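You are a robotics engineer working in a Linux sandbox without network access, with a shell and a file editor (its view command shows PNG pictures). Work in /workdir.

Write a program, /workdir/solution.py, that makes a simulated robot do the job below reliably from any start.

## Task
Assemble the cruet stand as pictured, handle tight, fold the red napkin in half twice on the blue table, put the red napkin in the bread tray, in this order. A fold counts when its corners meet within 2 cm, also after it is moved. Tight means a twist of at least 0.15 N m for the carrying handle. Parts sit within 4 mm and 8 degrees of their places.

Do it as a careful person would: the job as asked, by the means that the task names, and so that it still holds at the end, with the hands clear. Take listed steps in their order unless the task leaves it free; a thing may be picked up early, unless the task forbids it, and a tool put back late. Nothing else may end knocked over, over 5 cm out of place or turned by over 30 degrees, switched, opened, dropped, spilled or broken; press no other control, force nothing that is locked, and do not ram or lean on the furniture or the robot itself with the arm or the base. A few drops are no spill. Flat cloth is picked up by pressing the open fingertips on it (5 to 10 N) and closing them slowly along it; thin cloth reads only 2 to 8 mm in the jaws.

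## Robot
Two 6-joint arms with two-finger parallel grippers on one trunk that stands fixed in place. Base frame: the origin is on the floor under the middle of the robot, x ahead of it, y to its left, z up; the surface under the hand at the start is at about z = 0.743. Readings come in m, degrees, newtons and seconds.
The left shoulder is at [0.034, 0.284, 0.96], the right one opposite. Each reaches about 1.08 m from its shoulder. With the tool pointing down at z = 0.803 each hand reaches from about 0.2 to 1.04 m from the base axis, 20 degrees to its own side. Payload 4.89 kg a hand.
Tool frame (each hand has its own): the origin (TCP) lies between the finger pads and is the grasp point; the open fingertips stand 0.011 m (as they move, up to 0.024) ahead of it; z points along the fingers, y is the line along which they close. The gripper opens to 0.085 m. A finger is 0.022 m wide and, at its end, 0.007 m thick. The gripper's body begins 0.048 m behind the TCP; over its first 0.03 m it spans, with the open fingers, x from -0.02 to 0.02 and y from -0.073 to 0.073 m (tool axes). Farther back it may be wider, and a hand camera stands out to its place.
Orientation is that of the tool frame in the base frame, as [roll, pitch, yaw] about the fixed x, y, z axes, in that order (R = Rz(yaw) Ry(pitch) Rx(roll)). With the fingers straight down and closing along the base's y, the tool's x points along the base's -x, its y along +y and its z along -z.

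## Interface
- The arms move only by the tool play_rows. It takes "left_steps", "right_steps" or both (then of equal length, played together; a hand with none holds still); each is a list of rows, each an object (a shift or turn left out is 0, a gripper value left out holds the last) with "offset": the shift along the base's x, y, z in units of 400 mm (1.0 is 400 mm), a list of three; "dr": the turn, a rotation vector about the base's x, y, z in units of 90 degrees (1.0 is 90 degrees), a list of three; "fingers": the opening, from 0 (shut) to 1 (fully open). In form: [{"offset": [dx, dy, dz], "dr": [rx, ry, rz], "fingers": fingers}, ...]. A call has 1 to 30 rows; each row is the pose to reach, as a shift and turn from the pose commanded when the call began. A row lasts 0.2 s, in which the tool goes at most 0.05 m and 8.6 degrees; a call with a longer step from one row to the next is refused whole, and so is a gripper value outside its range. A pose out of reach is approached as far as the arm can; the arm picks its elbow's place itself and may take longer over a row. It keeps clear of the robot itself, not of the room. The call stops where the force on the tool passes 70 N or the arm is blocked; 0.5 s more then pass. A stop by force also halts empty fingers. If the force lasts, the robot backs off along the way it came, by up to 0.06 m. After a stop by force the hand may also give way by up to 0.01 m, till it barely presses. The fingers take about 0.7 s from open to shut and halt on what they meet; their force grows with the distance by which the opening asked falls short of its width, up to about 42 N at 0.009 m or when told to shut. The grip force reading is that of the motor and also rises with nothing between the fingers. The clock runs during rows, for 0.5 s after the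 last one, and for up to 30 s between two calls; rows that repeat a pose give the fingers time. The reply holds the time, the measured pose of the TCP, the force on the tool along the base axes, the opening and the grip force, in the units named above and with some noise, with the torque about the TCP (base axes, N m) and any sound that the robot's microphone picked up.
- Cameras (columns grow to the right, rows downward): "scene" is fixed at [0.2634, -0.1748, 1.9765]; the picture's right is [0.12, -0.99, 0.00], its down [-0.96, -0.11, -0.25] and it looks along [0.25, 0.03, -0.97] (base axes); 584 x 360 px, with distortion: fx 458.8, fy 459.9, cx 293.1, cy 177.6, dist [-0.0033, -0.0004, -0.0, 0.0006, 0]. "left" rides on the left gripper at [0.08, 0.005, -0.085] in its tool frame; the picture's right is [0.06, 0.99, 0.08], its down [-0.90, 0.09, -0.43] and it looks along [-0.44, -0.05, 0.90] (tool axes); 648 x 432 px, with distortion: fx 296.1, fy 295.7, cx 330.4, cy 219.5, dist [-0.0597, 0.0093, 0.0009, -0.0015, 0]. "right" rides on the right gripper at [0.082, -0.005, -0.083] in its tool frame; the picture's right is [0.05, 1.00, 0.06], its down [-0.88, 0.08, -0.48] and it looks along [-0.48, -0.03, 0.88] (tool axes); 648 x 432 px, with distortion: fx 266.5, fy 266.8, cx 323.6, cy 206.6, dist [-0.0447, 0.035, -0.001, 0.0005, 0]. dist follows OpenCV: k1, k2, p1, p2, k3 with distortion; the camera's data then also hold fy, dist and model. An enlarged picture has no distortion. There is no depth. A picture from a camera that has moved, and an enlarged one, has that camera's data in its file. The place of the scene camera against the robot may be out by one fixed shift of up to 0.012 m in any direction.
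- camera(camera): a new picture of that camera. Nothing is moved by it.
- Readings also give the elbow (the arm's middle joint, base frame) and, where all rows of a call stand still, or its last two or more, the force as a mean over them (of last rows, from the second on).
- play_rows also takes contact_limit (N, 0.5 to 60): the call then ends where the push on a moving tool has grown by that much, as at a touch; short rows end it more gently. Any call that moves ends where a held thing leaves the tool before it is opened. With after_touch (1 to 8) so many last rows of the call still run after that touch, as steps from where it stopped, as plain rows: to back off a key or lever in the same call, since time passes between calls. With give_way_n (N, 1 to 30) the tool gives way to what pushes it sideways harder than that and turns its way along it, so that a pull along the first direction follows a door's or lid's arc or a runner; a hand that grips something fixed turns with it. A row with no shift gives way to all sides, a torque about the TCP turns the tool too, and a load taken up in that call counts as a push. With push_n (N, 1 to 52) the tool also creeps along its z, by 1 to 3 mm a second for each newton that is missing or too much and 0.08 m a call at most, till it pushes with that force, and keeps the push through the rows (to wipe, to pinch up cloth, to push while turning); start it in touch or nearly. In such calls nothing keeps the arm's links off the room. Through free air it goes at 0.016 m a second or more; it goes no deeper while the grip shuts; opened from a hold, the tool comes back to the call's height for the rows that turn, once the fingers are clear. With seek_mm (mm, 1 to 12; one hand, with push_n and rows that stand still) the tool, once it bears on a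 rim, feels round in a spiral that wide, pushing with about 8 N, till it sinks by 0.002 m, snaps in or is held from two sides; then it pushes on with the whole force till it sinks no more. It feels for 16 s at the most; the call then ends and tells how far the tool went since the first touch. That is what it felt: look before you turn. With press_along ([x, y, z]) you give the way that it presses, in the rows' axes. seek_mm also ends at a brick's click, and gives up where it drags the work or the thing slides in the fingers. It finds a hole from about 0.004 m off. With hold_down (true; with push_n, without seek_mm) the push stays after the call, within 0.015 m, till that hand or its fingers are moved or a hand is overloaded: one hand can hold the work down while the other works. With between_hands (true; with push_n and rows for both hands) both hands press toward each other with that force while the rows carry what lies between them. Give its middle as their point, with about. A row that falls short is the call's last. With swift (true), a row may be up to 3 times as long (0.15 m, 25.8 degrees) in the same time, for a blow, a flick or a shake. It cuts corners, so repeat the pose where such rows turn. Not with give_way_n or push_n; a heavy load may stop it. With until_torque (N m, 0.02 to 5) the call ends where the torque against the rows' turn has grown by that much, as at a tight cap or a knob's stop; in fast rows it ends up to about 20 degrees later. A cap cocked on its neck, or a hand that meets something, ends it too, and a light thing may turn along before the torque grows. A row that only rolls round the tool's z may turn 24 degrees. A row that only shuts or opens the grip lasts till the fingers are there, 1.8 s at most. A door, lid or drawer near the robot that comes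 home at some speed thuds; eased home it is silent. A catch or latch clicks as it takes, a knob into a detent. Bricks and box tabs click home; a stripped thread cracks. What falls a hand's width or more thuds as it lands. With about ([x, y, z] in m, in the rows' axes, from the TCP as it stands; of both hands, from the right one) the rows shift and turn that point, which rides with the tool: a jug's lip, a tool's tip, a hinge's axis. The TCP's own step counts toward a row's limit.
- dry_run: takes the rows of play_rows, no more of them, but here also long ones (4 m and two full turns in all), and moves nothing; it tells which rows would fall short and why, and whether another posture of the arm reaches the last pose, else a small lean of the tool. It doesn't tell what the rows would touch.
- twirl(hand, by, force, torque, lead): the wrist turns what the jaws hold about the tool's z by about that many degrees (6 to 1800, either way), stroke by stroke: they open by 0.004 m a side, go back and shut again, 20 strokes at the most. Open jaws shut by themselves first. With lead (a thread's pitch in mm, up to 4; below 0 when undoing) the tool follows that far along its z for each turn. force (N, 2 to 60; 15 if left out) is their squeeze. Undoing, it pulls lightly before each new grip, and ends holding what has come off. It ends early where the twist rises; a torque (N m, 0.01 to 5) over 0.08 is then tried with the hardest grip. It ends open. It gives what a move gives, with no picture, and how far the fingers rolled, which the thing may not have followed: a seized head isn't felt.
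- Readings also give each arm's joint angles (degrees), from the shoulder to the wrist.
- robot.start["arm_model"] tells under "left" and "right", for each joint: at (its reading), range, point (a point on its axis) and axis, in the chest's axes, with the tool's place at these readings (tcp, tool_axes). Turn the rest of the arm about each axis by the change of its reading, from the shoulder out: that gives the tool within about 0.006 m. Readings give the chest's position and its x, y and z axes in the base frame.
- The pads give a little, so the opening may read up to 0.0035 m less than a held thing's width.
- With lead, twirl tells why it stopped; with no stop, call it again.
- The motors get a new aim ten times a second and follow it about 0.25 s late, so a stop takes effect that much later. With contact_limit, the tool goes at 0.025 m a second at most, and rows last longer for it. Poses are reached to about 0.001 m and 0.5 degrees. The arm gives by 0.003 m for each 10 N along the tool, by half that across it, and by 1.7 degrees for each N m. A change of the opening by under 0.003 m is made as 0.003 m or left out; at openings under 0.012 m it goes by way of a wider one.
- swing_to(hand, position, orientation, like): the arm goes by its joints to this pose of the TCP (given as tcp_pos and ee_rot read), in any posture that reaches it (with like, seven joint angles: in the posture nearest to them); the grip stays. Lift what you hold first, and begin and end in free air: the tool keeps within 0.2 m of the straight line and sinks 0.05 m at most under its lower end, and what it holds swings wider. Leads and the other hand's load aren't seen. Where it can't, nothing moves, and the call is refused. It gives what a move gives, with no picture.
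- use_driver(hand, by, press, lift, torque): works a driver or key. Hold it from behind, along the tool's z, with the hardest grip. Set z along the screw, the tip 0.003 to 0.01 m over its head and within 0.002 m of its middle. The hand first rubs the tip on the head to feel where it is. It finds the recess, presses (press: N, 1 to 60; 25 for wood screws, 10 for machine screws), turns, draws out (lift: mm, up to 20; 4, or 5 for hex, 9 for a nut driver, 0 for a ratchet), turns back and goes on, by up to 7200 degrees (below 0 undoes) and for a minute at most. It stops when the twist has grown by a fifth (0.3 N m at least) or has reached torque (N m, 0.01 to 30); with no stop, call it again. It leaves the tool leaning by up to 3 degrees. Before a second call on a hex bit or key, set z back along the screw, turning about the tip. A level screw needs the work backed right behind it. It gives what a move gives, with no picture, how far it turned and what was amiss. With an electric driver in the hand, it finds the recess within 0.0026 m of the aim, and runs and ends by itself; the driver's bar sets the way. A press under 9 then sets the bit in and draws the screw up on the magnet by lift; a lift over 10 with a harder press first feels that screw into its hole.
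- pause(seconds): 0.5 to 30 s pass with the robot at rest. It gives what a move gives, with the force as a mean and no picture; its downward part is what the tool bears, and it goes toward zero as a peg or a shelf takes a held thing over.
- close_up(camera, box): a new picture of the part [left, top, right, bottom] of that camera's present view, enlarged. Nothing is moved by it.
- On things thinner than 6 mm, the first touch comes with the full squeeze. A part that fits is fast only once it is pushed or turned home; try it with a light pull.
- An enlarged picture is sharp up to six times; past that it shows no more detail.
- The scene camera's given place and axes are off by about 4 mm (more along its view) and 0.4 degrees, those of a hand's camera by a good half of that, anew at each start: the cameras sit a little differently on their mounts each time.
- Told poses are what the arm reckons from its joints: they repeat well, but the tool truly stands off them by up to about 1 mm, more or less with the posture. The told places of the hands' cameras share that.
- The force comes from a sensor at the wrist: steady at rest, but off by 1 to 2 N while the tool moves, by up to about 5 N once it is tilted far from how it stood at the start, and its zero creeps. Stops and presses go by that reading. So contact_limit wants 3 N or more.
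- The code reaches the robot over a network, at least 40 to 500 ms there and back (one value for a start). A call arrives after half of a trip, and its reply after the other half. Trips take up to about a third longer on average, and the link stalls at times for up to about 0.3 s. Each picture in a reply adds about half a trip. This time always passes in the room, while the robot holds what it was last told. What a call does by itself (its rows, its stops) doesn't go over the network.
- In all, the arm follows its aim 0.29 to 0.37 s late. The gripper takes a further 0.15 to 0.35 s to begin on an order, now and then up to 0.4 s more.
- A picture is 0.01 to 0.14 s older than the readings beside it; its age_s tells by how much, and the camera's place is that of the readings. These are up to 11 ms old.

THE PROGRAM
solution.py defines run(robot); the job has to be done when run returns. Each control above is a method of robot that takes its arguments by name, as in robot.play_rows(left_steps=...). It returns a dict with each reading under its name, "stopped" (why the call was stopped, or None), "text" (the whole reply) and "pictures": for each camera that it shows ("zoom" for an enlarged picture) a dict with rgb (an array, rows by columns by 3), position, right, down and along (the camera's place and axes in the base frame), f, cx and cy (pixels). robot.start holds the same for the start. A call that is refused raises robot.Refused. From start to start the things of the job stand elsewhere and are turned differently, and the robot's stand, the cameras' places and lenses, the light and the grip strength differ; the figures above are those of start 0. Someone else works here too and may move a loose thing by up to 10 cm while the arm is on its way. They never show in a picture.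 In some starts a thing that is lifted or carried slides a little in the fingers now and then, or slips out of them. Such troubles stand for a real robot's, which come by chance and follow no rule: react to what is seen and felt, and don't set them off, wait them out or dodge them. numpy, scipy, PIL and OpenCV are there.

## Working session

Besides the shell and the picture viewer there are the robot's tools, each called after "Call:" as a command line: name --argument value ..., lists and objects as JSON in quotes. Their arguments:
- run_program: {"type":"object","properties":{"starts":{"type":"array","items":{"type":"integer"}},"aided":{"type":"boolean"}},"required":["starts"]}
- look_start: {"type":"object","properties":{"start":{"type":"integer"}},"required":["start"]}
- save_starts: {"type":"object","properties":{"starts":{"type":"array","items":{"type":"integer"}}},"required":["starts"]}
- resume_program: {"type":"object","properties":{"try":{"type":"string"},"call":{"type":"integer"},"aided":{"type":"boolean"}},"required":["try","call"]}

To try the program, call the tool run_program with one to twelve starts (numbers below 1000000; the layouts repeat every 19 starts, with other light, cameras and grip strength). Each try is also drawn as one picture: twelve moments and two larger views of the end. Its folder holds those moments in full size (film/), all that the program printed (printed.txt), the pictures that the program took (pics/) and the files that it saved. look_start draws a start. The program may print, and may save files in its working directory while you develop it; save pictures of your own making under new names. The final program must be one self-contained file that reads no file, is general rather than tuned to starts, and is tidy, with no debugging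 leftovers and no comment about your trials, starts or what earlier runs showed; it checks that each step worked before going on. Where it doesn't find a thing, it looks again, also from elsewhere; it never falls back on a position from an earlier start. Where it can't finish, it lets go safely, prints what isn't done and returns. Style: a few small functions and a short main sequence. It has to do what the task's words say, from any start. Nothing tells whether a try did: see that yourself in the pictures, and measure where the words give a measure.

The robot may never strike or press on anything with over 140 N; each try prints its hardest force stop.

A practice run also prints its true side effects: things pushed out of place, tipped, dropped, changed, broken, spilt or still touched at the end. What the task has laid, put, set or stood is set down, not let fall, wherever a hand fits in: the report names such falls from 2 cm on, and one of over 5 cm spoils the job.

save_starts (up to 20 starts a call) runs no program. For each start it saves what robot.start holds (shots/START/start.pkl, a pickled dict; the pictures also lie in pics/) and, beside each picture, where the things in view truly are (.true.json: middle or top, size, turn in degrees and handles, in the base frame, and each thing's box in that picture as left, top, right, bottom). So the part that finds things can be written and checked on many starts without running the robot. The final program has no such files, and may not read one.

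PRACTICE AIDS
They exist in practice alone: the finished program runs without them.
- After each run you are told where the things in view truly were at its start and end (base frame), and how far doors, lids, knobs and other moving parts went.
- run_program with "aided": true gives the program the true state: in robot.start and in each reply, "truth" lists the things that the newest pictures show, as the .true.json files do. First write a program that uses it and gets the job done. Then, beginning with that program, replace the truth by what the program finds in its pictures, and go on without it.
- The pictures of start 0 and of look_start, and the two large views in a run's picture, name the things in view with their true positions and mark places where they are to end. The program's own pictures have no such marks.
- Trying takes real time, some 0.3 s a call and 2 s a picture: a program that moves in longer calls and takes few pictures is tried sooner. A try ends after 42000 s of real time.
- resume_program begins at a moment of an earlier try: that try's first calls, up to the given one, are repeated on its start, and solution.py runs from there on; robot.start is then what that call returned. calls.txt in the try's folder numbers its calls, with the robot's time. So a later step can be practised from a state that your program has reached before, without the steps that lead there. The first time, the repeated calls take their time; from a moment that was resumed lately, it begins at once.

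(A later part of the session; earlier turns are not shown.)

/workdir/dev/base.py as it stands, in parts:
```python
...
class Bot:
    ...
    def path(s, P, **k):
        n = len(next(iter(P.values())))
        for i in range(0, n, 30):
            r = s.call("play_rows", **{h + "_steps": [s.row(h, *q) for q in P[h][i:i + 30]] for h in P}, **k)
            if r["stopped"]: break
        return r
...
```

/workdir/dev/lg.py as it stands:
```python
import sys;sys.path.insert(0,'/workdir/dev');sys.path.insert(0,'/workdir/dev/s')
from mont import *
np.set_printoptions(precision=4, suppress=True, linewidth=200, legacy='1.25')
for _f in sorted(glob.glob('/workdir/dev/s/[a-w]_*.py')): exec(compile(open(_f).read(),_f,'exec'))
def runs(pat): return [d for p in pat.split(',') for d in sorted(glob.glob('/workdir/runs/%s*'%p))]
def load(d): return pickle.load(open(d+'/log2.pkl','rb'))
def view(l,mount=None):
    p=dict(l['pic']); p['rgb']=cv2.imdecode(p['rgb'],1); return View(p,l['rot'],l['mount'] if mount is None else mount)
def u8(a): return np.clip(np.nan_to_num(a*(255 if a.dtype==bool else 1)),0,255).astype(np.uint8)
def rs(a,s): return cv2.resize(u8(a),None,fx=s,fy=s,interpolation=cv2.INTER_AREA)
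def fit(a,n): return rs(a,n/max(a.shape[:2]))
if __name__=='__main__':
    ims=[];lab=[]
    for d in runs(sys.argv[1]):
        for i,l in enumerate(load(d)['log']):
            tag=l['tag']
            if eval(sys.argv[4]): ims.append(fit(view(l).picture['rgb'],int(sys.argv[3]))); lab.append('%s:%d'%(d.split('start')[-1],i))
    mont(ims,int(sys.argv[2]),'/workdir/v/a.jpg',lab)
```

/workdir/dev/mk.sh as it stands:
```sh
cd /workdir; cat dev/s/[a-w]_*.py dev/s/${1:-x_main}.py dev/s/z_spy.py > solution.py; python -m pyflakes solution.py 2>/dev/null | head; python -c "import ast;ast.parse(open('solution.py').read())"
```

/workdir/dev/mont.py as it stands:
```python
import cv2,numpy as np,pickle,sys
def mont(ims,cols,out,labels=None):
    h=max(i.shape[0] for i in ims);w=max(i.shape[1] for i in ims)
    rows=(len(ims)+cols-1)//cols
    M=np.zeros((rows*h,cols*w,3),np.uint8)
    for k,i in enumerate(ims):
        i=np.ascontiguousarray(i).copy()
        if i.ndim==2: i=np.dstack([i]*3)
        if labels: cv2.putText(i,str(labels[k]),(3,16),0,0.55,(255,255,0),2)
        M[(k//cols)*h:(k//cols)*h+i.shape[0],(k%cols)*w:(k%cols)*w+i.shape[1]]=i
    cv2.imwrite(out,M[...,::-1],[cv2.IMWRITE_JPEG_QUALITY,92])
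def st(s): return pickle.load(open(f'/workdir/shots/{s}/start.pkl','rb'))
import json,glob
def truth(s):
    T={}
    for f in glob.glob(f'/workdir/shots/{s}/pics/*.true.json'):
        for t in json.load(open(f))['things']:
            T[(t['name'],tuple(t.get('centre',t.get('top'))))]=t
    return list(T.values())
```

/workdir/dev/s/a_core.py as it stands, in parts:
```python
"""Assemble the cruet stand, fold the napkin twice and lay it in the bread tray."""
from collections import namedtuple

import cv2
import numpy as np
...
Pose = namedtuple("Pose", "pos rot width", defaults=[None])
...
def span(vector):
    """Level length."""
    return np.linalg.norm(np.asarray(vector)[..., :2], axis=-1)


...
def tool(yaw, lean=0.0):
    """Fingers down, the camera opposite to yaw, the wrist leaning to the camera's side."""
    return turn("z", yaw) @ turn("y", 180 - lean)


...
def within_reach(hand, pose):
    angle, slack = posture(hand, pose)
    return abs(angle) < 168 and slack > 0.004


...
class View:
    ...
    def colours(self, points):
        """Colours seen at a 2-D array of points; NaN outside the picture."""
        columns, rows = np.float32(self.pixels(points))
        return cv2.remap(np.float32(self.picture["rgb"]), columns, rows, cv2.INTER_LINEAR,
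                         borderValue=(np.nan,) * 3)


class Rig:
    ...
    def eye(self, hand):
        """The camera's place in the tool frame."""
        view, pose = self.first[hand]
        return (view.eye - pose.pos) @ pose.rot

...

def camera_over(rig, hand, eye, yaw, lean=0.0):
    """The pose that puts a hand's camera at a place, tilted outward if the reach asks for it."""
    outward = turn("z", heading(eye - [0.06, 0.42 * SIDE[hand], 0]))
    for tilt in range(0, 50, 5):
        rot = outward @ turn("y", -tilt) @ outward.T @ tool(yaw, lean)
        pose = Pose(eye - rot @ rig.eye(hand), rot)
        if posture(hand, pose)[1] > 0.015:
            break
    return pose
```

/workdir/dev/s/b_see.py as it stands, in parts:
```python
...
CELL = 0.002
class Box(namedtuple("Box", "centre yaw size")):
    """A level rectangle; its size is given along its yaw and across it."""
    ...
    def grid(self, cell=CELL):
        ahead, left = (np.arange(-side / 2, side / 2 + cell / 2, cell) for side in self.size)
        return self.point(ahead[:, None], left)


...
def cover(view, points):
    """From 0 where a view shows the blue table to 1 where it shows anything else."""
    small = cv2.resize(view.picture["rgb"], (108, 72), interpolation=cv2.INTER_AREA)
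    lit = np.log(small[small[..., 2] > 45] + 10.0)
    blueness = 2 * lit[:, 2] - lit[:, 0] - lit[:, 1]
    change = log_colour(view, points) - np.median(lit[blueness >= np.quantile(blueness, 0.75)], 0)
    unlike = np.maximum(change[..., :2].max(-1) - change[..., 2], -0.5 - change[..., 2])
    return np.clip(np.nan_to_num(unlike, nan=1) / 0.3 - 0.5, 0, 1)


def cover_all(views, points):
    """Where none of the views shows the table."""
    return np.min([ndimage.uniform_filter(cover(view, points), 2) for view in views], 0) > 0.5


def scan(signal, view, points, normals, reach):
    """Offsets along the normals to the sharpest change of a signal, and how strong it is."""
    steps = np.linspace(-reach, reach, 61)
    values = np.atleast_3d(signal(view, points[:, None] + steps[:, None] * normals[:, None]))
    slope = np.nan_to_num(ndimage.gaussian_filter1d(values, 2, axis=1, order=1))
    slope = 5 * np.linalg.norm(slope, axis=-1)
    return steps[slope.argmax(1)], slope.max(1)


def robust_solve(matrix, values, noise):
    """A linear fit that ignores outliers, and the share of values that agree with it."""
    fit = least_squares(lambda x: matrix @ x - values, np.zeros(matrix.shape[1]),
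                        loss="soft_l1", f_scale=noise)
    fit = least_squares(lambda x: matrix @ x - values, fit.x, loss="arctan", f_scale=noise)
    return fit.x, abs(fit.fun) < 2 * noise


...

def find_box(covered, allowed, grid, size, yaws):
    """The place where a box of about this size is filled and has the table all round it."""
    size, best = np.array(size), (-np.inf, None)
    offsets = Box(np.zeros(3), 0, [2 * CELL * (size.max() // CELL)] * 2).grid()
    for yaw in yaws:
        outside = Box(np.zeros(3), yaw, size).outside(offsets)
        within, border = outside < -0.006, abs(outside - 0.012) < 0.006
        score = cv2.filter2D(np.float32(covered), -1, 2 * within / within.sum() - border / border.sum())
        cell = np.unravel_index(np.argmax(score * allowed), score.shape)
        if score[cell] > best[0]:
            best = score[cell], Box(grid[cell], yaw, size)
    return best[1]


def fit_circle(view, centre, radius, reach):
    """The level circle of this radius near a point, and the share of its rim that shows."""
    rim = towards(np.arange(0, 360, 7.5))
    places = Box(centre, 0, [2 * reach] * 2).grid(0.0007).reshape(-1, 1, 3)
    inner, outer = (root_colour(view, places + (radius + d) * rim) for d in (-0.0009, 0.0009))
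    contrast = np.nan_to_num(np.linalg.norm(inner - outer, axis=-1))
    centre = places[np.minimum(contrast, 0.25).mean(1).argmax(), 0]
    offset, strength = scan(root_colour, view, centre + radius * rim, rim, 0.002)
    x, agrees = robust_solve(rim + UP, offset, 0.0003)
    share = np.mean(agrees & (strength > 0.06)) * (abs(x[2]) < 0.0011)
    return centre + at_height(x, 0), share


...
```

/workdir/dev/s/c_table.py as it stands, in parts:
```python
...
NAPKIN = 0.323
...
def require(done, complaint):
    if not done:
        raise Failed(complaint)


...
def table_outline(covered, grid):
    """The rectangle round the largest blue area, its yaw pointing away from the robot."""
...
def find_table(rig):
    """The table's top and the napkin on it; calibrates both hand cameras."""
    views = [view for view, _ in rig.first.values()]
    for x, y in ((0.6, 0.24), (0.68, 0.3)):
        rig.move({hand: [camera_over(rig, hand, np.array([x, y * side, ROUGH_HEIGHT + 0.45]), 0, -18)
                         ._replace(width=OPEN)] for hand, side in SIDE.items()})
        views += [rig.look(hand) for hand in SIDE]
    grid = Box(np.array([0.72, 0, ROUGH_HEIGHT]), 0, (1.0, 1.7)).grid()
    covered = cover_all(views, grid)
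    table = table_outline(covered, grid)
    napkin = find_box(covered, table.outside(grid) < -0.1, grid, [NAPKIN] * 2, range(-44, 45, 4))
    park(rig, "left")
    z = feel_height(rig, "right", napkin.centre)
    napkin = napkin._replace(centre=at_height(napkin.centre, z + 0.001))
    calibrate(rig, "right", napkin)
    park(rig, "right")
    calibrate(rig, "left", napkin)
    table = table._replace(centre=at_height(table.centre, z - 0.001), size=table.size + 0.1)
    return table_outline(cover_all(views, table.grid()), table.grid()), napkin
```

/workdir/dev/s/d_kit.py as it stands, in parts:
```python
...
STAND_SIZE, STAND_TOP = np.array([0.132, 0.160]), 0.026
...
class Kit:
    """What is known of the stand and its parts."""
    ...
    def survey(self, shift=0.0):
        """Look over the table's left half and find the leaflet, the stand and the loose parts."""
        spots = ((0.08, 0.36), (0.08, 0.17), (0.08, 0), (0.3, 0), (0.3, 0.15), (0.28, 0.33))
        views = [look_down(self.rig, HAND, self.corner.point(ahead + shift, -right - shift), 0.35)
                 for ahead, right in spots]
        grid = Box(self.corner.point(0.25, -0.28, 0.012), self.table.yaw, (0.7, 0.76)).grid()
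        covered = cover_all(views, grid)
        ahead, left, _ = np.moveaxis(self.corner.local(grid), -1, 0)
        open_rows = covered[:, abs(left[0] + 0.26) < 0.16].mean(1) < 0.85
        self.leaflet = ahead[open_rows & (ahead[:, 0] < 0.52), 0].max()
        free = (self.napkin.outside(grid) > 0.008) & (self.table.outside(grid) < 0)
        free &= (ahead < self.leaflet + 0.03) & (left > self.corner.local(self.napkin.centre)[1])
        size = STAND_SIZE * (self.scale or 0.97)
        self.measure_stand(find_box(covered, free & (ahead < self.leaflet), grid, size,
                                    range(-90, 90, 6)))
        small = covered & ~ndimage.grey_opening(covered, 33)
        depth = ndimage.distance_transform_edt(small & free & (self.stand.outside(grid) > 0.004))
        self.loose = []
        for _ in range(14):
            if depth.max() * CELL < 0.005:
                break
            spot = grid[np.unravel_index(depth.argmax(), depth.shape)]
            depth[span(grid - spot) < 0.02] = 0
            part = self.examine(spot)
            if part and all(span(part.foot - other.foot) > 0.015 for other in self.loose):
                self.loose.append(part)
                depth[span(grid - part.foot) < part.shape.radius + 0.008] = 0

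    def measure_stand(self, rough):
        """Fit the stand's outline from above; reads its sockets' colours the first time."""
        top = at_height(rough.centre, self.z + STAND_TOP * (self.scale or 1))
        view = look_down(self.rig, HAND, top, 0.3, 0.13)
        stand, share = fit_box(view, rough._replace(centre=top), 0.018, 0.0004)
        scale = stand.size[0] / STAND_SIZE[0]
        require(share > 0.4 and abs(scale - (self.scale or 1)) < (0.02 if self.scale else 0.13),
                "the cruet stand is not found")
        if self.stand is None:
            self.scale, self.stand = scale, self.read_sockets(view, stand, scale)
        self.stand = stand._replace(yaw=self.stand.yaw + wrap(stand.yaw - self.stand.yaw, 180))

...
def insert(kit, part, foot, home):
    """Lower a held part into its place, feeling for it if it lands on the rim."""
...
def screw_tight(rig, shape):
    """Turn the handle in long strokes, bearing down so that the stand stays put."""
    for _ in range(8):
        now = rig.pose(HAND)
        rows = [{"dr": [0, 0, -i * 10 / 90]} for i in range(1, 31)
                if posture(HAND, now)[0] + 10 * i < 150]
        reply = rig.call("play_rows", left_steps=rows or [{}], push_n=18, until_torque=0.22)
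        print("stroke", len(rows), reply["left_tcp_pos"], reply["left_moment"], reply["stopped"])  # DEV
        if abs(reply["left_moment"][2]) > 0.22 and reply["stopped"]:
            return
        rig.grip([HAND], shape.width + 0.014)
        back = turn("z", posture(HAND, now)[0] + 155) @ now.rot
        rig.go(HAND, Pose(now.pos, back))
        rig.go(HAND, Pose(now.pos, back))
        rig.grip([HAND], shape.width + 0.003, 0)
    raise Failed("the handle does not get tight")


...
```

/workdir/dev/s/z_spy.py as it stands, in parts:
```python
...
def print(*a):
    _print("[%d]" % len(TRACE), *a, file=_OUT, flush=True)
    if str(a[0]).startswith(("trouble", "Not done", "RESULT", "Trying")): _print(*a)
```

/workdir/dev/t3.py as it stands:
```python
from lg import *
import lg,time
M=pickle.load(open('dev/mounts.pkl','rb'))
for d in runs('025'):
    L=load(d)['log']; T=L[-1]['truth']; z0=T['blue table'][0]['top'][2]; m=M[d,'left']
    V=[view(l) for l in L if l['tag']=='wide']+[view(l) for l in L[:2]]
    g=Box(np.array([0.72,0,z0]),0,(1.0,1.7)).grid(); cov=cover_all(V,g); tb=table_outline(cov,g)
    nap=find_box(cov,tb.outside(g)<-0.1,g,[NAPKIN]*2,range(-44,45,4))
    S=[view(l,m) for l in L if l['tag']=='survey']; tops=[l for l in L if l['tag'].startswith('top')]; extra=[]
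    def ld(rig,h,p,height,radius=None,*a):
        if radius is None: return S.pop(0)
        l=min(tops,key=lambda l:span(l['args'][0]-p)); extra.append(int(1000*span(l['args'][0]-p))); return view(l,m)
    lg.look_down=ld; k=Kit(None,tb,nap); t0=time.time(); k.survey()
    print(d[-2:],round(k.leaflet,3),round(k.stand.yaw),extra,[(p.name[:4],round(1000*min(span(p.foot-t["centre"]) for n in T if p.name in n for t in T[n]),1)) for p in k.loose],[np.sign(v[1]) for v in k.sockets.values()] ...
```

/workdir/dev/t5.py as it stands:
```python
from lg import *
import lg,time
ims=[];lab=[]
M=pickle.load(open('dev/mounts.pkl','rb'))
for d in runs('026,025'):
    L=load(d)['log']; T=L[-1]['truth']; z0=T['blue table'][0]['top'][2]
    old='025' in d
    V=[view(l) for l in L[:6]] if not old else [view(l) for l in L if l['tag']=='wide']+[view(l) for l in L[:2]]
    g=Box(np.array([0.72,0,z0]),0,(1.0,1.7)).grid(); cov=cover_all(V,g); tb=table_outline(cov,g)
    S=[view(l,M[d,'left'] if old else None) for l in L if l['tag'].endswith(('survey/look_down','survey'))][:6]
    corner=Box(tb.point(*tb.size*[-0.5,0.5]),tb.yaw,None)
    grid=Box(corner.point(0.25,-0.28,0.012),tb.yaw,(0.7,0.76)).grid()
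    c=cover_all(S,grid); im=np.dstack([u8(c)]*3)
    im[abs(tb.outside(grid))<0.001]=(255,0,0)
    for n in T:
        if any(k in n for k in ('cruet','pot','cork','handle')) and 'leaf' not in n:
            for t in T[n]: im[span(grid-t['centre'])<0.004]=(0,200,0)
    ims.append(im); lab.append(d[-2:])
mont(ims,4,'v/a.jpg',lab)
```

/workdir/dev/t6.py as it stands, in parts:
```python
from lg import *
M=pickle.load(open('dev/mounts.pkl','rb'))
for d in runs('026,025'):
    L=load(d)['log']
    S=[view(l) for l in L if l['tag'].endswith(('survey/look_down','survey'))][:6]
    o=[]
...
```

```bash
cd /workdir && python - <<'E'
import re
def sub(f,a,b):
    s=open(f).read(); assert s.count(a)==1,(f,a,s.count(a)); open(f,'w').write(s.replace(a,b))
f='dev/s/b_see.py'
sub(f,'np.quantile(blueness, 0.75)','np.quantile(blueness, 0.9)')
sub(f,'for view in views], 0) > 0.5','for view in views], 0) > 0.2')
s=open(f).read(); a=s.index('def find_box'); b=s.index('def fit_circle')
open(f,'w').write(s[:a]+'''def find_box(covered, allowed, grid, sizes, yaws):
    """The box of one of these sizes that is best filled and has the table all round it."""
    best = -np.inf, None
    offsets = Box(np.zeros(3), 0, [2 * CELL * (0.85 * np.max(sizes) // CELL)] * 2).grid()
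    for size, yaw in product(sizes, yaws):
        outside = Box(np.zeros(3), yaw, size).outside(offsets)
        within, border = outside < -0.003, abs(outside - 0.011) < 0.008
        weights = 2 * within / within.sum() - border / border.sum()
        score = cv2.filter2D(np.float32(covered), -1, weights) - 9 * ~allowed
        if score.max() > best[0]:
            best = score.max(), Box(grid.reshape(-1, 3)[score.argmax()], yaw, np.array(size))
    return best[1]


'''+s[b:])
f='dev/s/a_core.py'
sub(f,'from collections import namedtuple\n','from collections import namedtuple\nfrom itertools import product\n')
s=open(f).read(); a=s.index('def camera_over')
open(f,'w').write(s[:a]+'''def camera_over(rig, hand, eye, yaw, lean):
    """The pose that puts a hand's camera at a place, turned round if the reach asks for it."""
    rots = [tool(yaw + more, lean) for more in sorted(range(-180, 180, 20), key=abs)]
    poses = [Pose(eye - rot @ rig.eye(hand), rot) for rot in rots]
    return next((pose for pose in poses if within_reach(hand, pose)), poses[0])
''')
sub('dev/s/c_table.py','[NAPKIN] * 2, range','[[NAPKIN] * 2], range')
f='dev/s/d_kit.py'
sub(f,'''        size = STAND_SIZE * (self.scale or 0.97)
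        self.measure_stand(find_box(covered, free & (ahead < self.leaflet), grid, size,
''','''        sizes = np.outer([self.scale] if self.scale else [0.95, 1.02, 1.09], STAND_SIZE)
        self.measure_stand(find_box(covered, free & (ahead < self.leaflet), grid, sizes,
''')
sub(f,'require(share > 0.4 and','require(share > (0.4 if self.scale else 0.6) and')
sub(f,'''        if abs(reply["left_moment"][2]) > 0.22 and reply["stopped"]:''','''        if reply["stopped"]:''')
E
python dev/t5.py; python dev/t3.py; for d in runs/026_start{38,40}; do grep stroke $d/out.txt | cut -c1-260; done
```

```text
20 0.412 -6 [1, 3, 5, 3, 1, 3, 2, 2] [('vine', 0.9), ('oil ', 0.1), ('salt', 0.3), ('papr', 1.0), ('cork', 1.0), ('cork', 1.1), ('hand', 0.9)] [0, 1.0, -1.0, 1.0, -1.0] 1.3
[72] stroke 16 [0.725, 0.1299, 0.8879] [-0.03, 0.17, 0.03] None
[77] stroke 30 [0.7239, 0.1295, 0.8879] [-0.03, 0.25, 0.03] None
[82] stroke 30 [0.7237, 0.1292, 0.8884] [-0.31, 0.15, 0.03] None
[87] stroke 30 [0.7248, 0.1283, 0.8882] [0.07, -0.1, -0.13] stopped in row 24 (left hand): the torque grew by the amount asked; the commanded pose is now the measured one
[93] stroke 30 [0.723, 0.1307, 0.8892] [-0.24, 0.18, -0.09] stopped in row 3 (left hand): the torque grew by the amount asked; the commanded pose is now the measured one
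[98] stroke 30 [0.7235, 0.1313, 0.8889] [-0.06, 0.06, -0.07] stopped in row 3 (left hand): the torque grew by the amount asked; the commanded pose is now the measured one
[103] stroke 30 [0.7234, 0.1314, 0.8889] [-0.08, 0.04, -0.06] stopped in row 3 (left hand): the torque grew by the amount asked; the commanded pose is now the measured one
[108] stroke 30 [0.7235, 0.1323, 0.8887] [-0.19, -0.08, -0.11] stopped in row 3 (left hand): the torque grew by the amount asked; the commanded pose is now the measured one
[76] stroke 14 [0.6867, 0.369, 0.8999] [0.09, 0.18, 0.03] None
[81] stroke 30 [0.688, 0.3703, 0.9008] [0.04, 0.26, 0.03] None
[86] stroke 30 [0.6879, 0.3703, 0.9019] [0.05, 0.13, 0.04] None
[91] stroke 30 [0.6873, 0.3698, 0.9015] [0.08, 0.05, -0.18] stopped in row 27 (left hand): the torque grew by the amount asked; the commanded pose is now the measured one
[97] stroke 30 [0.6879, 0.3698, 0.9018] [0.13, -0.12, -0.18] stopped in row 3 (left hand): the torque grew by the amount asked; the commanded pose is now the measured one
[102] stroke 30 [0.6879, 0.3699, 0.9018] [0.09, -0.07, -0.15] stopped in row 2 (left hand): the torque grew by the amount asked; the commanded pose is now the measured one
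[107] stroke 30 [0.6882, 0.3698, 0.9014] [0.09, 0.01, -0.17] stopped in row 3 (left hand): the torque grew by the amount asked; the commanded pose is now the measured one
[112] stroke 30 [0.6883, 0.3699, 0.9019] [0.19, -0.2, -0.19] stopped in row 2 (left hand): the torque grew by the amount asked; the commanded pose is now the measured oneTraceback (most recent call last):
  File "/workdir/dev/t3.py", line 13, in <module>
    lg.look_down=ld; k=Kit(None,tb,nap); t0=time.time(); k.survey()
                                                         ~~~~~~~~^^
  File "/workdir/dev/s/d_kit.py", line 79, in survey
    self.measure_stand(find_box(covered, free & (ahead < self.leaflet), grid, sizes,
    ~~~~~~~~~~~~~~~~~~^^^^^^^^^^^^^^^^^^^^^^^^^^^^^^^^^^^^^^^^^^^^^^^^^^^^^^^^^^^^^^
                                range(-90, 90, 6)))
                                ^^^^^^^^^^^^^^^^^^^
  File "/workdir/dev/s/d_kit.py", line 100, in measure_stand
    require(share > (0.4 if self.scale else 0.6) and abs(scale - (self.scale or 1)) < (0.02 if self.scale else 0.13),
    ~~~~~~~^^^^^^^^^^^^^^^^^^^^^^^^^^^^^^^^^^^^^^^^^^^^^^^^^^^^^^^^^^^^^^^^^^^^^^^^^^^^^^^^^^^^^^^^^^^^^^^^^^^^^^^^^^
            "the cruet stand is not found")
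            ^^^^^^^^^^^^^^^^^^^^^^^^^^^^^^^
  File "/workdir/dev/s/c_table.py", line 11, in require
    raise Failed(complaint)
lg.Failed: the cruet stand is not found
```

View /workdir/v/a.jpg

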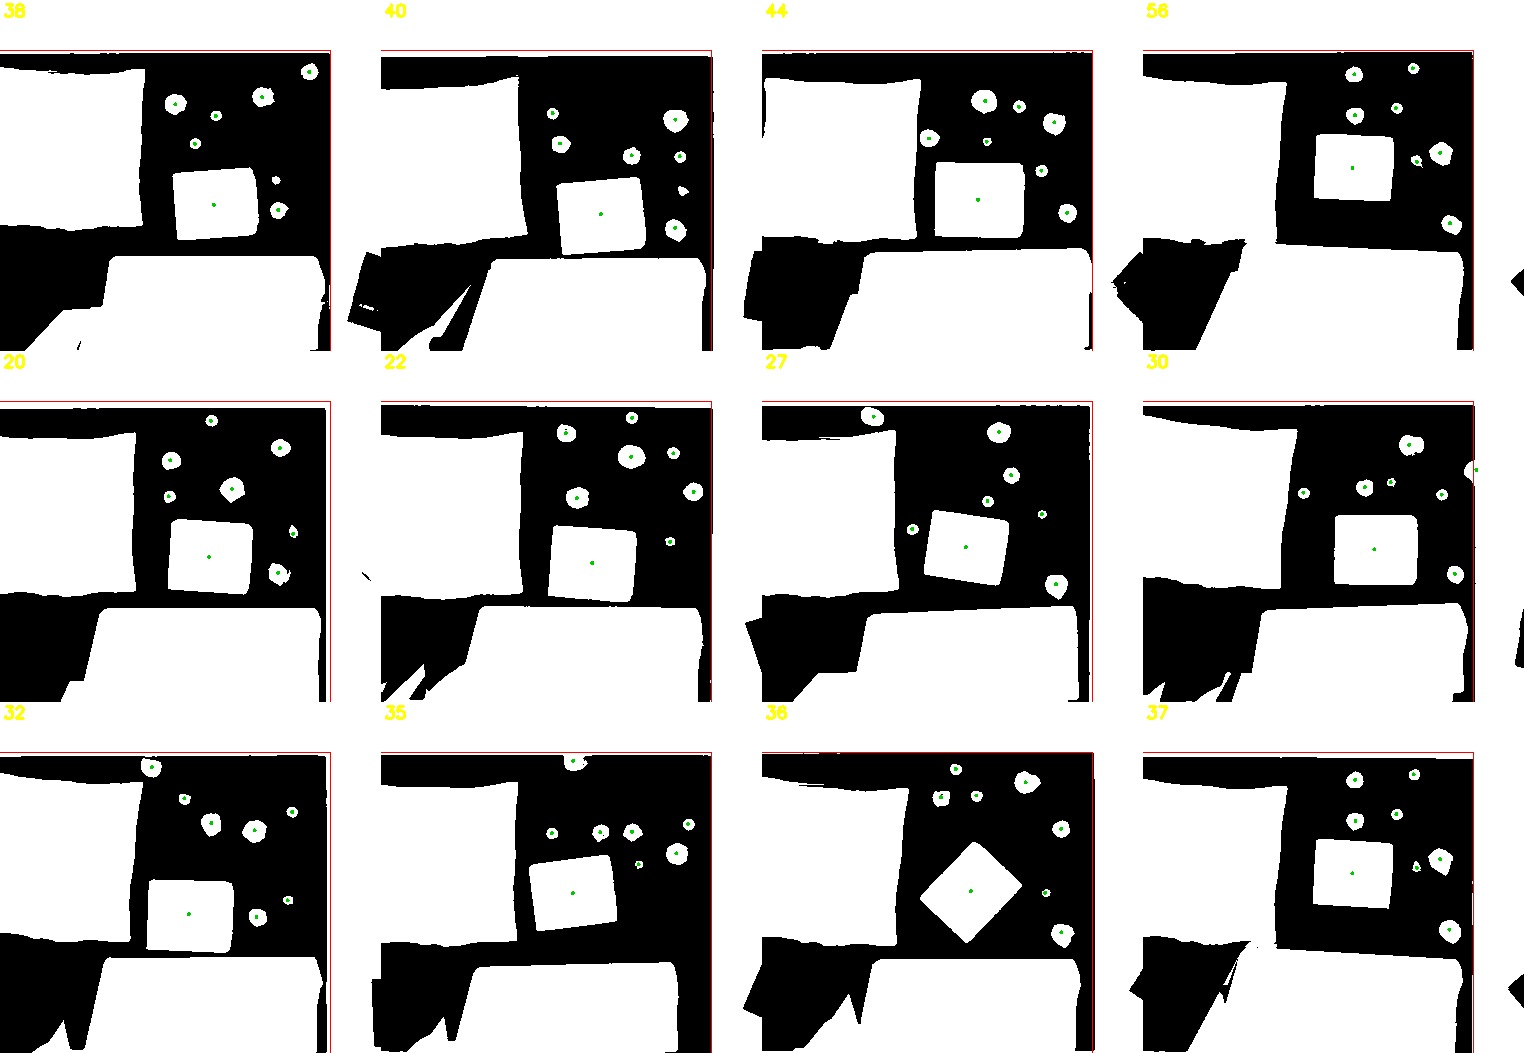

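```bash
cd /workdir && cat > dev/t3.py <<'E'
from lg import *
import lg,time
M=pickle.load(open('dev/mounts.pkl','rb'))
_fb=lg.fit_box
def fb(*a):
    r=_fb(*a); info.append((round(r[1],2),round(r[0].size[1]/T['cruet stand'][0]['size'][0],3),int(1000*span(a[1].centre-r[0].centre)),int(a[1].yaw-r[0].yaw))); return r
lg.fit_box=fb
for d in runs(sys.argv[1]):
    L=load(d)['log']; T={}; 
    for l in L[:30][::-1]: T.update(l['truth'])
    z0=T['blue table'][0]['top'][2]; old='025' in d; m=M[d,'left'] if old else None
    V=[view(l) for l in L[:6]] if not old else [view(l) for l in L if l['tag']=='wide']+[view(l) for l in L[:2]]
    g=Box(np.array([0.72,0,z0]),0,(1.0,1.7)).grid(); cov=cover_all(V,g); tb=table_outline(cov,g)
    nap=find_box(cov,tb.outside(g)<-0.1,g,[[NAPKIN]*2],range(-44,45,4))
    S=[view(l,m) for l in L if l['tag'].endswith(('survey/look_down','survey'))]; tops=[l for l in L[:32 if not old else 99] if l['tag'].startswith('top') or 'survey/' in l['tag'] and l['args']]; extra=[]; info=[]
    def ld(rig,h,p,height,radius=None,*a):
        if radius is None: return S.pop(0)
        l=min(tops,key=lambda l:span(l['args'][0]-p)); extra.append(int(1000*span(l['args'][0]-p))); return view(l,m)
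    lg.look_down=ld; k=Kit(None,tb,nap); t0=time.time()
    try: k.survey()
    except Failed as e: print(d[-2:],e,info); continue
    print(d[-2:],info,round(k.leaflet,3),round(k.stand.yaw),extra,[(p.name[:4],round(1000*min(span(p.foot-t["centre"]) for n in T if p.name in n for t in T[n]),1)) for p in k.loose],round(time.time()-t0,1))
E
python dev/t3.py 025,026
```

```text
20 [(0.66, 0.995, 2, 0)] 0.412 -6 [1, 3, 5, 3, 1, 3, 2, 2] [('vine', 0.9), ('oil ', 0.1), ('salt', 0.3), ('papr', 1.0), ('cork', 1.0), ('cork', 1.1), ('hand', 0.9)] 1.3
22 the cruet stand is not found [(0.4, 1.135, 14, 2)]
27 [(0.93, 0.994, 1, 2)] 0.422 -8 [1, 1, 3, 6, 3, 4, 3, 4] [('vine', 0.6), ('oil ', 0.3), ('papr', 0.9), ('salt', 0.7), ('cork', 0.4), ('cork', 0.4), ('hand', 0.8)] 1.3
30 [(0.77, 0.999, 0, -2)] 0.414 3 [1, 4, 1, 11, 4, 3, 16, 4] [('oil ', 0.8), ('papr', 0.5), ('salt', 0.6), ('cork', 1.1), ('cork', 0.6), ('vine', 0.8), ('hand', 0.8)] 1.3
32 [(0.97, 0.995, 3, 5)] 0.41 -6 [1, 1, 2, 0, 4, 4, 5, 4] [('vine', 1.1), ('oil ', 1.0), ('papr', 0.2), ('salt', 0.5), ('cork', 0.2), ('cork', 0.7), ('hand', 0.4)] 1.3
35 [(0.66, 0.991, 1, 2)] 0.426 4 [0, 2, 6, 0, 1, 3, 3, 4] [('vine', 0.4), ('oil ', 0.4), ('papr', 0.6), ('salt', 0.5), ('cork', 0.7), ('cork', 0.9), ('hand', 0.8)] 1.4
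36 [(1.0, 0.998, 2, 2)] 0.412 45 [3, 2, 5, 0, 4, 4, 9, 3] [('vine', 0.4), ('oil ', 0.3), ('papr', 0.4), ('cork', 0.2), ('cork', 0.5), ('salt', 0.2), ('hand', 0.3)] 1.4
37 [(0.79, 0.988, 2, -2)] 0.406 176 [0, 1, 3, 0, 3, 3, 2, 4] [('vine', 0.7), ('oil ', 0.6), ('papr', 0.8), ('salt', 0.6), ('cork', 0.4), ('cork', 0.2), ('hand', 0.4)] 1.4
38 [(1.0, 1.0, 2, 5)] 0.41 1 [1, 2, 2, 109, 2, 0, 1, 0] [('vine', 0.5), ('oil ', 1.2), ('papr', 0.2), ('cork', 1.0), ('cork', 0.8), ('hand', 1.2)] 1.3
40 [(1.0, 1.002, 2, -1)] 0.416 7 [2, 0, 0, 0, 2, 0, 1, 0] [('vine', 0.8), ('oil ', 0.6), ('papr', 1.1), ('salt', 0.7), ('cork', 0.5), ('cork', 1.4), ('hand', 1.2)] 1.3
44 [(1.0, 1.005, 2, 1)] 0.402 -1 [27, 2, 4, 10, 5, 1, 2, 1] [('vine', 0.3), ('oil ', 0.4), ('papr', 0.9), ('salt', 0.8), ('cork', 1.5), ('cork', 0.5), ('hand', 0.5)] 1.4
56 [(1.0, 0.998, 3, 3)] 0.398 176 [2, 176, 226, 101, 183, 228, 144, 124, 186, 157] [('cork', 0.7)] 1.4
```

```bash
cd /workdir && cat > dev/t7.py <<'E'
from lg import *
M=pickle.load(open('dev/mounts.pkl','rb')); ims=[];i2=[]
for d in runs('025_start20,025_start22,025_start30,025_start35,025_start37'):
    l=[l for l in load(d)['log'] if l['tag'].startswith('top') and 'stand' in l['tag']][0]; v=view(l,M[d,'left'])
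    g=Box(l['args'][0],0,(0.26,0.26)).grid(0.001)
    ims.append(u8(v.colours(g))); i2.append(u8(255*cover(v,g)))
mont(ims+i2,5,'v/a.jpg')
E
python dev/t7.py
```

```text
(no output)
```

View /workdir/v/a.jpg

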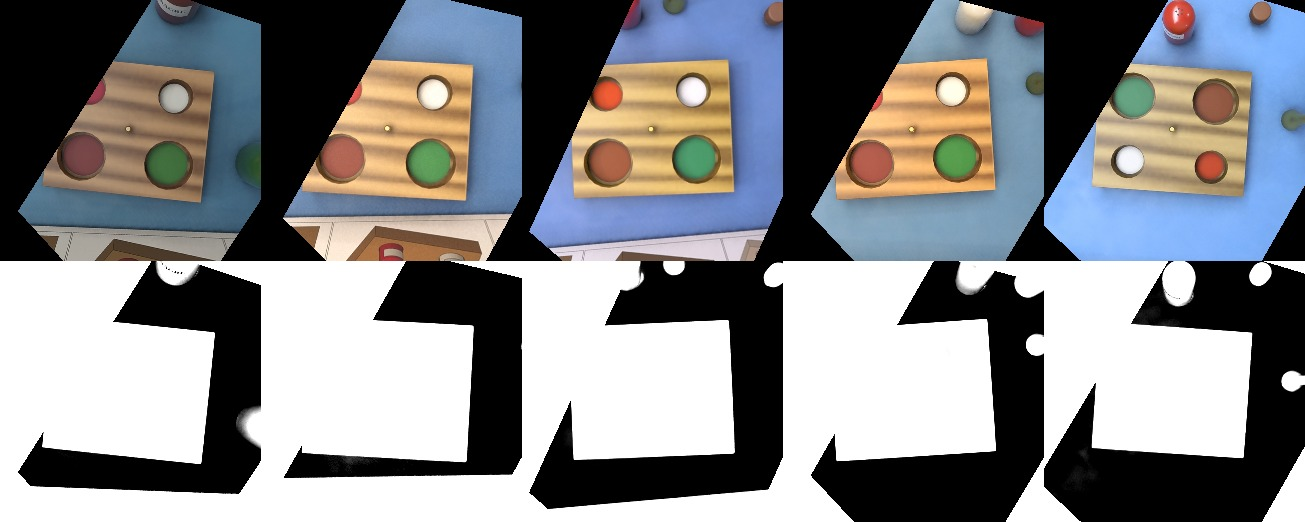

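```bash
cd /workdir && cat > dev/ed.py <<'E'
def sub(f,a,b):
    f='/workdir/dev/s/'+f; s=open(f).read(); assert s.count(a)==1,(f,a,s.count(a)); open(f,'w').write(s.replace(a,b))
def cut(f,a,b,new):
    f='/workdir/dev/s/'+f; s=open(f).read(); i=s.index(a); j=s.index(b,i) if b else len(s); open(f,'w').write(s[:i]+new+s[j:])
E
python - <<'E'
import sys; sys.path.insert(0,'dev')
from ed import *
cut('b_see.py','def scan','def robust_solve','''def scan(signal, view, points, normals, reach):
    """Offsets along the normals to a colour's sharpest change or a value's steepest fall."""
    steps = np.linspace(-reach, reach, 61)
    values = signal(view, points[:, None] + steps[:, None] * normals[:, None])
    slope = 5 * np.nan_to_num(ndimage.gaussian_filter1d(values, 2, axis=1, order=1))
    strength = np.linalg.norm(slope, axis=-1) if slope.ndim == 3 else -slope
    return steps[strength.argmax(1)], strength.max(1)


''')
E
python dev/t3.py 025_start22; sh dev/mk.sh
```

```text
22 [(0.66, 1.0, 2, 3)] 0.41 -3 [2, 4, 2, 3, 7, 3, 1, 4] [('vine', 1.3), ('oil ', 1.4), ('papr', 1.1), ('salt', 1.2), ('cork', 0.8), ('cork', 1.2), ('hand', 2.3)] 1.4
```

Call:
run_program --starts '[38,44,56,49]' --aided true

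```text
start 38: the program ran to its end; ended at 317 s after 190 calls; force stops 0; side effects: none; picture: runs/027_start38/film.png
truly, at the start (base frame, m): cruet stand middle [0.725, 0.13, 0.761], turned -89.0 degrees; oil cruet middle [0.518, 0.238, 0.79], turned -88.0 degrees; vinegar cruet middle [0.522, 0.064, 0.79], turned -60.0 degrees; salt pot middle [0.473, 0.335, 0.769], turned -161.0 degrees; paprika pot middle [0.745, 0.257, 0.769], turned -8.0 degrees; cork stopper middle [0.603, 0.098, 0.754], turned -31.0 degrees; cork stopper middle [0.55, 0.143, 0.754], turned 101.0 degrees; carrying handle middle [0.686, 0.255, 0.805], turned -67.0 degrees; red napkin middle [0.599, -0.171, 0.743], its own corners [[0.443, 0.006, 0.744], [0.425, -0.316, 0.744], [0.747, -0.342, 0.744], [0.765, -0.019, 0.744]], 100% lying open; blue table top [0.711, -0.152, 0.743], turned -93.0 degrees; bread tray inside top [0.647, -0.499, 0.748], turned -109.0 degrees; bread tray middle [0.647, -0.499, 0.756], turned -109.0 degrees; red tape gun middle [0.634, 0.469, 0.772], turned 8.0 degrees
truly, at the end (base frame, m): cruet stand middle [0.725, 0.131, 0.761], turned -86.0 degrees; oil cruet middle [0.753, 0.176, 0.801], turned -88.0 degrees; vinegar cruet middle [0.589, 0.121, 0.766], turned -51.0 degrees; salt pot middle [0.473, 0.335, 0.769], turned -161.0 degrees; paprika pot middle [0.745, 0.257, 0.769], turned -8.0 degrees; cork stopper middle [0.6, 0.061, 0.752], turned 98.0 degrees; cork stopper middle [0.55, 0.143, 0.754], turned 101.0 degrees; carrying handle middle [0.725, 0.131, 0.831], turned 36.0 degrees; red napkin middle [0.599, -0.171, 0.744], its own corners [[0.443, 0.006, 0.744], [0.425, -0.316, 0.744], [0.747, -0.342, 0.744], [0.765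, -0.019, 0.744]], 100% lying open; blue table top [0.711, -0.152, 0.743], turned -93.0 degrees; bread tray inside top [0.647, -0.499, 0.748], turned -109.0 degrees; cruet leaflet middle [0.928, 0.116, 0.874], turned -93.0 degrees; bread tray middle [0.647, -0.499, 0.756], turned -109.0 degrees; address book middle [0.925, 0.452, 0.749], turned -110.0 degrees; red tape gun middle [0.634, 0.469, 0.772], turned 8.0 degrees
truly, parts that move: brown carton right bottom flap turns from 90 (shut) to 0 (open) degrees: -0 at the start, -0 to -0 on the way, -0 at the end; brown carton back bottom flap turns from 90 (shut) to 0 (open) degrees: 0 at the start, 0 to 0 on the way, 0 at the end; brown carton right wall turns from 90 (shut) to 0 (open) degrees: 2 at the start, 2 to 2 on the way, 2 at the end
trouble: the vinegar cruet did not reach its place 234.0 stopped in row 6 (left hand): the held thing left the tool; the commanded pose is now the measured one
trouble: the vinegar cruet is not found 276.0 None
trouble: the vinegar cruet is not found 316.2 None
Not done: the vinegar cruet is not found

start 44: the program ran to its end; ended at 357 s after 213 calls; force stops 0; side effects: none; picture: runs/027_start44/film.png
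truly, at the start (base frame, m): cruet stand middle [0.8, 0.176, 0.758], turned -91.0 degrees; oil cruet middle [0.647, 0.33, 0.789], turned 44.0 degrees; vinegar cruet middle [0.603, 0.192, 0.789], turned 32.0 degrees; salt pot middle [0.828, 0.354, 0.766], turned -141.0 degrees; paprika pot middle [0.677, 0.079, 0.766], turned 166.0 degrees; cork stopper middle [0.743, 0.303, 0.75], turned 90.0 degrees; cork stopper middle [0.615, 0.259, 0.75], turned 99.0 degrees; carrying handle middle [0.684, 0.194, 0.806], turned -70.0 degrees; red napkin middle [0.723, -0.11, 0.738], its own corners [[0.56, 0.061, 0.738], [0.554, -0.262, 0.738], [0.877, -0.274, 0.738], [0.882, 0.049, 0.738]], 100% lying open; blue table top [0.807, -0.11, 0.738], turned -90.0 degrees; bread tray inside top [0.686, -0.439, 0.743], turned -91.0 degrees; red tape gun middle [0.66, 0.563, 0.767], turned 8.0 degrees; bread tray middle [0.686, -0.439, 0.751], turned -91.0 degrees; preserve jar middle [0.879, 0.576, 0.795], turned -164.0 degrees
truly, at the end (base frame, m): cruet stand middle [0.8, 0.176, 0.758], turned -91.0 degrees; oil cruet middle [0.836, 0.222, 0.802], turned 48.0 degrees; vinegar cruet middle [0.833, 0.128, 0.802], turned 32.0 degrees; salt pot middle [0.762, 0.225, 0.779], turned -138.0 degrees; paprika pot middle [0.648, 0.12, 0.755], turned -144.0 degrees; cork stopper middle [0.743, 0.303, 0.75], turned 90.0 degrees; cork stopper middle [0.615, 0.259, 0.75], turned 99.0 degrees; carrying handle middle [0.8, 0.176, 0.834], turned -69.0 degrees; red napkin middle [0.723, -0.11, 0.738], its own corners [[0.56, 0.061, 0.738], [0.554, -0.262, 0.738], [0.877, -0.274, 0.738], [0.882, 0.049, 0.738]], 100% lying open; blue table top [0.807, -0.11, 0.738], turned -90.0 degrees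; bread tray inside top [0.686, -0.439, 0.743], turned -91.0 degrees; cruet leaflet middle [1.007, 0.171, 0.877], turned -89.0 degrees; bread tray middle [0.686, -0.439, 0.751], turned -91.0 degrees; address book middle [0.992, 0.513, 0.743], turned -44.0 degrees; preserve jar middle [0.879, 0.576, 0.795], turned -164.0 degrees
truly, parts that move: brown carton back bottom flap turns from 90 (shut) to 0 (open) degrees: 0 at the start, 0 to 0 on the way, 0 at the end; brown carton right wall turns from 90 (shut) to 0 (open) degrees: 2 at the start, 2 to 2 on the way, 2 at the end; brown carton right bottom flap turns from 90 (shut) to 0 (open) degrees: -0 at the start, -0 to -0 on the way, -0 at the end
trouble: the paprika pot did not reach its place 306.2 stopped in row 4 (left hand): the held thing left the tool; the commanded pose is now the measured one
trouble: the paprika pot is not found 329.7 None
trouble: the paprika pot is not found 357.1 None
Not done: the paprika pot is not found

start 56: the program ran to its end; ended at 352 s after 194 calls; force stops 0; side effects: none; picture: runs/027_start56/film.png
truly, at the start (base frame, m): cruet stand middle [0.811, 0.261, 0.753], turned 86.0 degrees; oil cruet middle [0.925, 0.454, 0.78], turned 138.0 degrees; vinegar cruet middle [0.784, 0.437, 0.78], turned -35.0 degrees; salt pot middle [0.624, 0.268, 0.76], turned -4.0 degrees; paprika pot middle [0.706, 0.268, 0.76], turned 50.0 degrees; cork stopper middle [0.693, 0.35, 0.746], turned -9.0 degrees; cork stopper middle [0.614, 0.385, 0.746], turned 142.0 degrees; carrying handle middle [0.801, 0.39, 0.795], turned -80.0 degrees; red napkin middle [0.792, -0.049, 0.736], its own corners [[0.637, 0.129, 0.736], [0.617, -0.193, 0.736], [0.938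, -0.22, 0.736], [0.958, 0.103, 0.736]], 100% lying open; blue table top [0.878, -0.014, 0.736], turned -91.0 degrees; bread tray inside top [0.799, -0.356, 0.74], turned -115.0 degrees; syrup bottle middle [0.633, 0.662, 0.801], turned 96.0 degrees; red tape gun middle [0.773, 0.667, 0.764], turned 40.0 degrees
truly, at the end (base frame, m): cruet stand middle [0.811, 0.26, 0.753], turned 90.0 degrees; oil cruet middle [0.781, 0.218, 0.792], turned 141.0 degrees; vinegar cruet middle [0.781, 0.302, 0.792], turned -35.0 degrees; salt pot middle [0.595, 0.233, 0.751], turned -40.0 degrees; paprika pot middle [0.706, 0.268, 0.76], turned 50.0 degrees; cork stopper middle [0.693, 0.35, 0.746], turned -9.0 degrees; cork stopper middle [0.614, 0.385, 0.746], turned 142.0 degrees; carrying handle middle [0.811, 0.26, 0.82], turned -19.0 degrees; red napkin middle [0.792, -0.049, 0.736], its own corners [[0.637, 0.129, 0.736], [0.617, -0.193, 0.736], [0.938, -0.22, 0.736], [0.958, 0.103, 0.736]], 100% lying open; blue table top [0.878, -0.014, 0.736], turned -91.0 degrees; bread tray inside top [0.799, -0.356, 0.74], turned -115.0 degrees; cruet leaflet middle [1.072, 0.249, 0.872], turned -94.0 degrees
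truly, parts that move: brown carton right wall turns from 90 (shut) to 0 (open) degrees: 2 at the start, 2 to 2 on the way, 2 at the end; brown carton right bottom flap turns from 90 (shut) to 0 (open) degrees: -0 at the start, -0 to -0 on the way, -0 at the end; brown carton back wall turns from 90 (shut) to 0 (open) degrees: 178 at the start, 178 to 178 on the way, 178 at the end
trouble: the salt pot is no longer where it was 273.2 None
trouble: the salt pot is no longer where it was 305.6 None
trouble: the salt pot did not reach its place 351.8 stopped in row 6 (left hand): the held thing left the tool; the commanded pose is now the measured one
Not done: the salt pot did not reach its place

start 49: the program ran to its end; ended at 425 s after 247 calls; force stops 0; side effects: none; picture: runs/027_start49/film.png
truly, at the start (base frame, m): cruet stand middle [0.721, 0.424, 0.764], turned -88.0 degrees; oil cruet middle [0.508, 0.482, 0.793], turned 85.0 degrees; vinegar cruet middle [0.551, 0.619, 0.793], turned 11.0 degrees; salt pot middle [0.761, 0.587, 0.772], turned -62.0 degrees; paprika pot middle [0.598, 0.397, 0.772], turned -116.0 degrees; cork stopper middle [0.604, 0.552, 0.757], turned 59.0 degrees; cork stopper middle [0.615, 0.276, 0.757], turned 59.0 degrees; carrying handle middle [0.585, 0.449, 0.809], turned -111.0 degrees; red napkin middle [0.649, 0.08, 0.746], its own corners [[0.489, 0.254, 0.746], [0.478, -0.069, 0.746], [0.8, -0.088, 0.746], [0.812, 0.235, 0.746]], 100% lying open; blue table top [0.751, 0.111, 0.745], turned -87.0 degrees; bread tray inside top [0.729, -0.218, 0.751], turned -92.0 degrees; bread tray middle [0.729, -0.218, 0.758], turned -92.0 degrees; fig jar middle [0.464, 0.801, 0.81], turned -114.0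 degrees
truly, at the end (base frame, m): 
truly, parts that move: brown carton right top flap turns from 90 (shut) to 0 (open) degrees: -0 at the start, -0 to -0 on the way, -0 at the end; brown carton back top flap turns from 90 (shut) to 0 (open) degrees: 0 at the start, 0 to 0 on the way, 0 at the end; brown carton right wall turns from 90 (shut) to 0 (open) degrees: 2 at the start, 2 to 2 on the way, 2 at the end
trouble: the salt pot is not in the fingers 268.7 None
```

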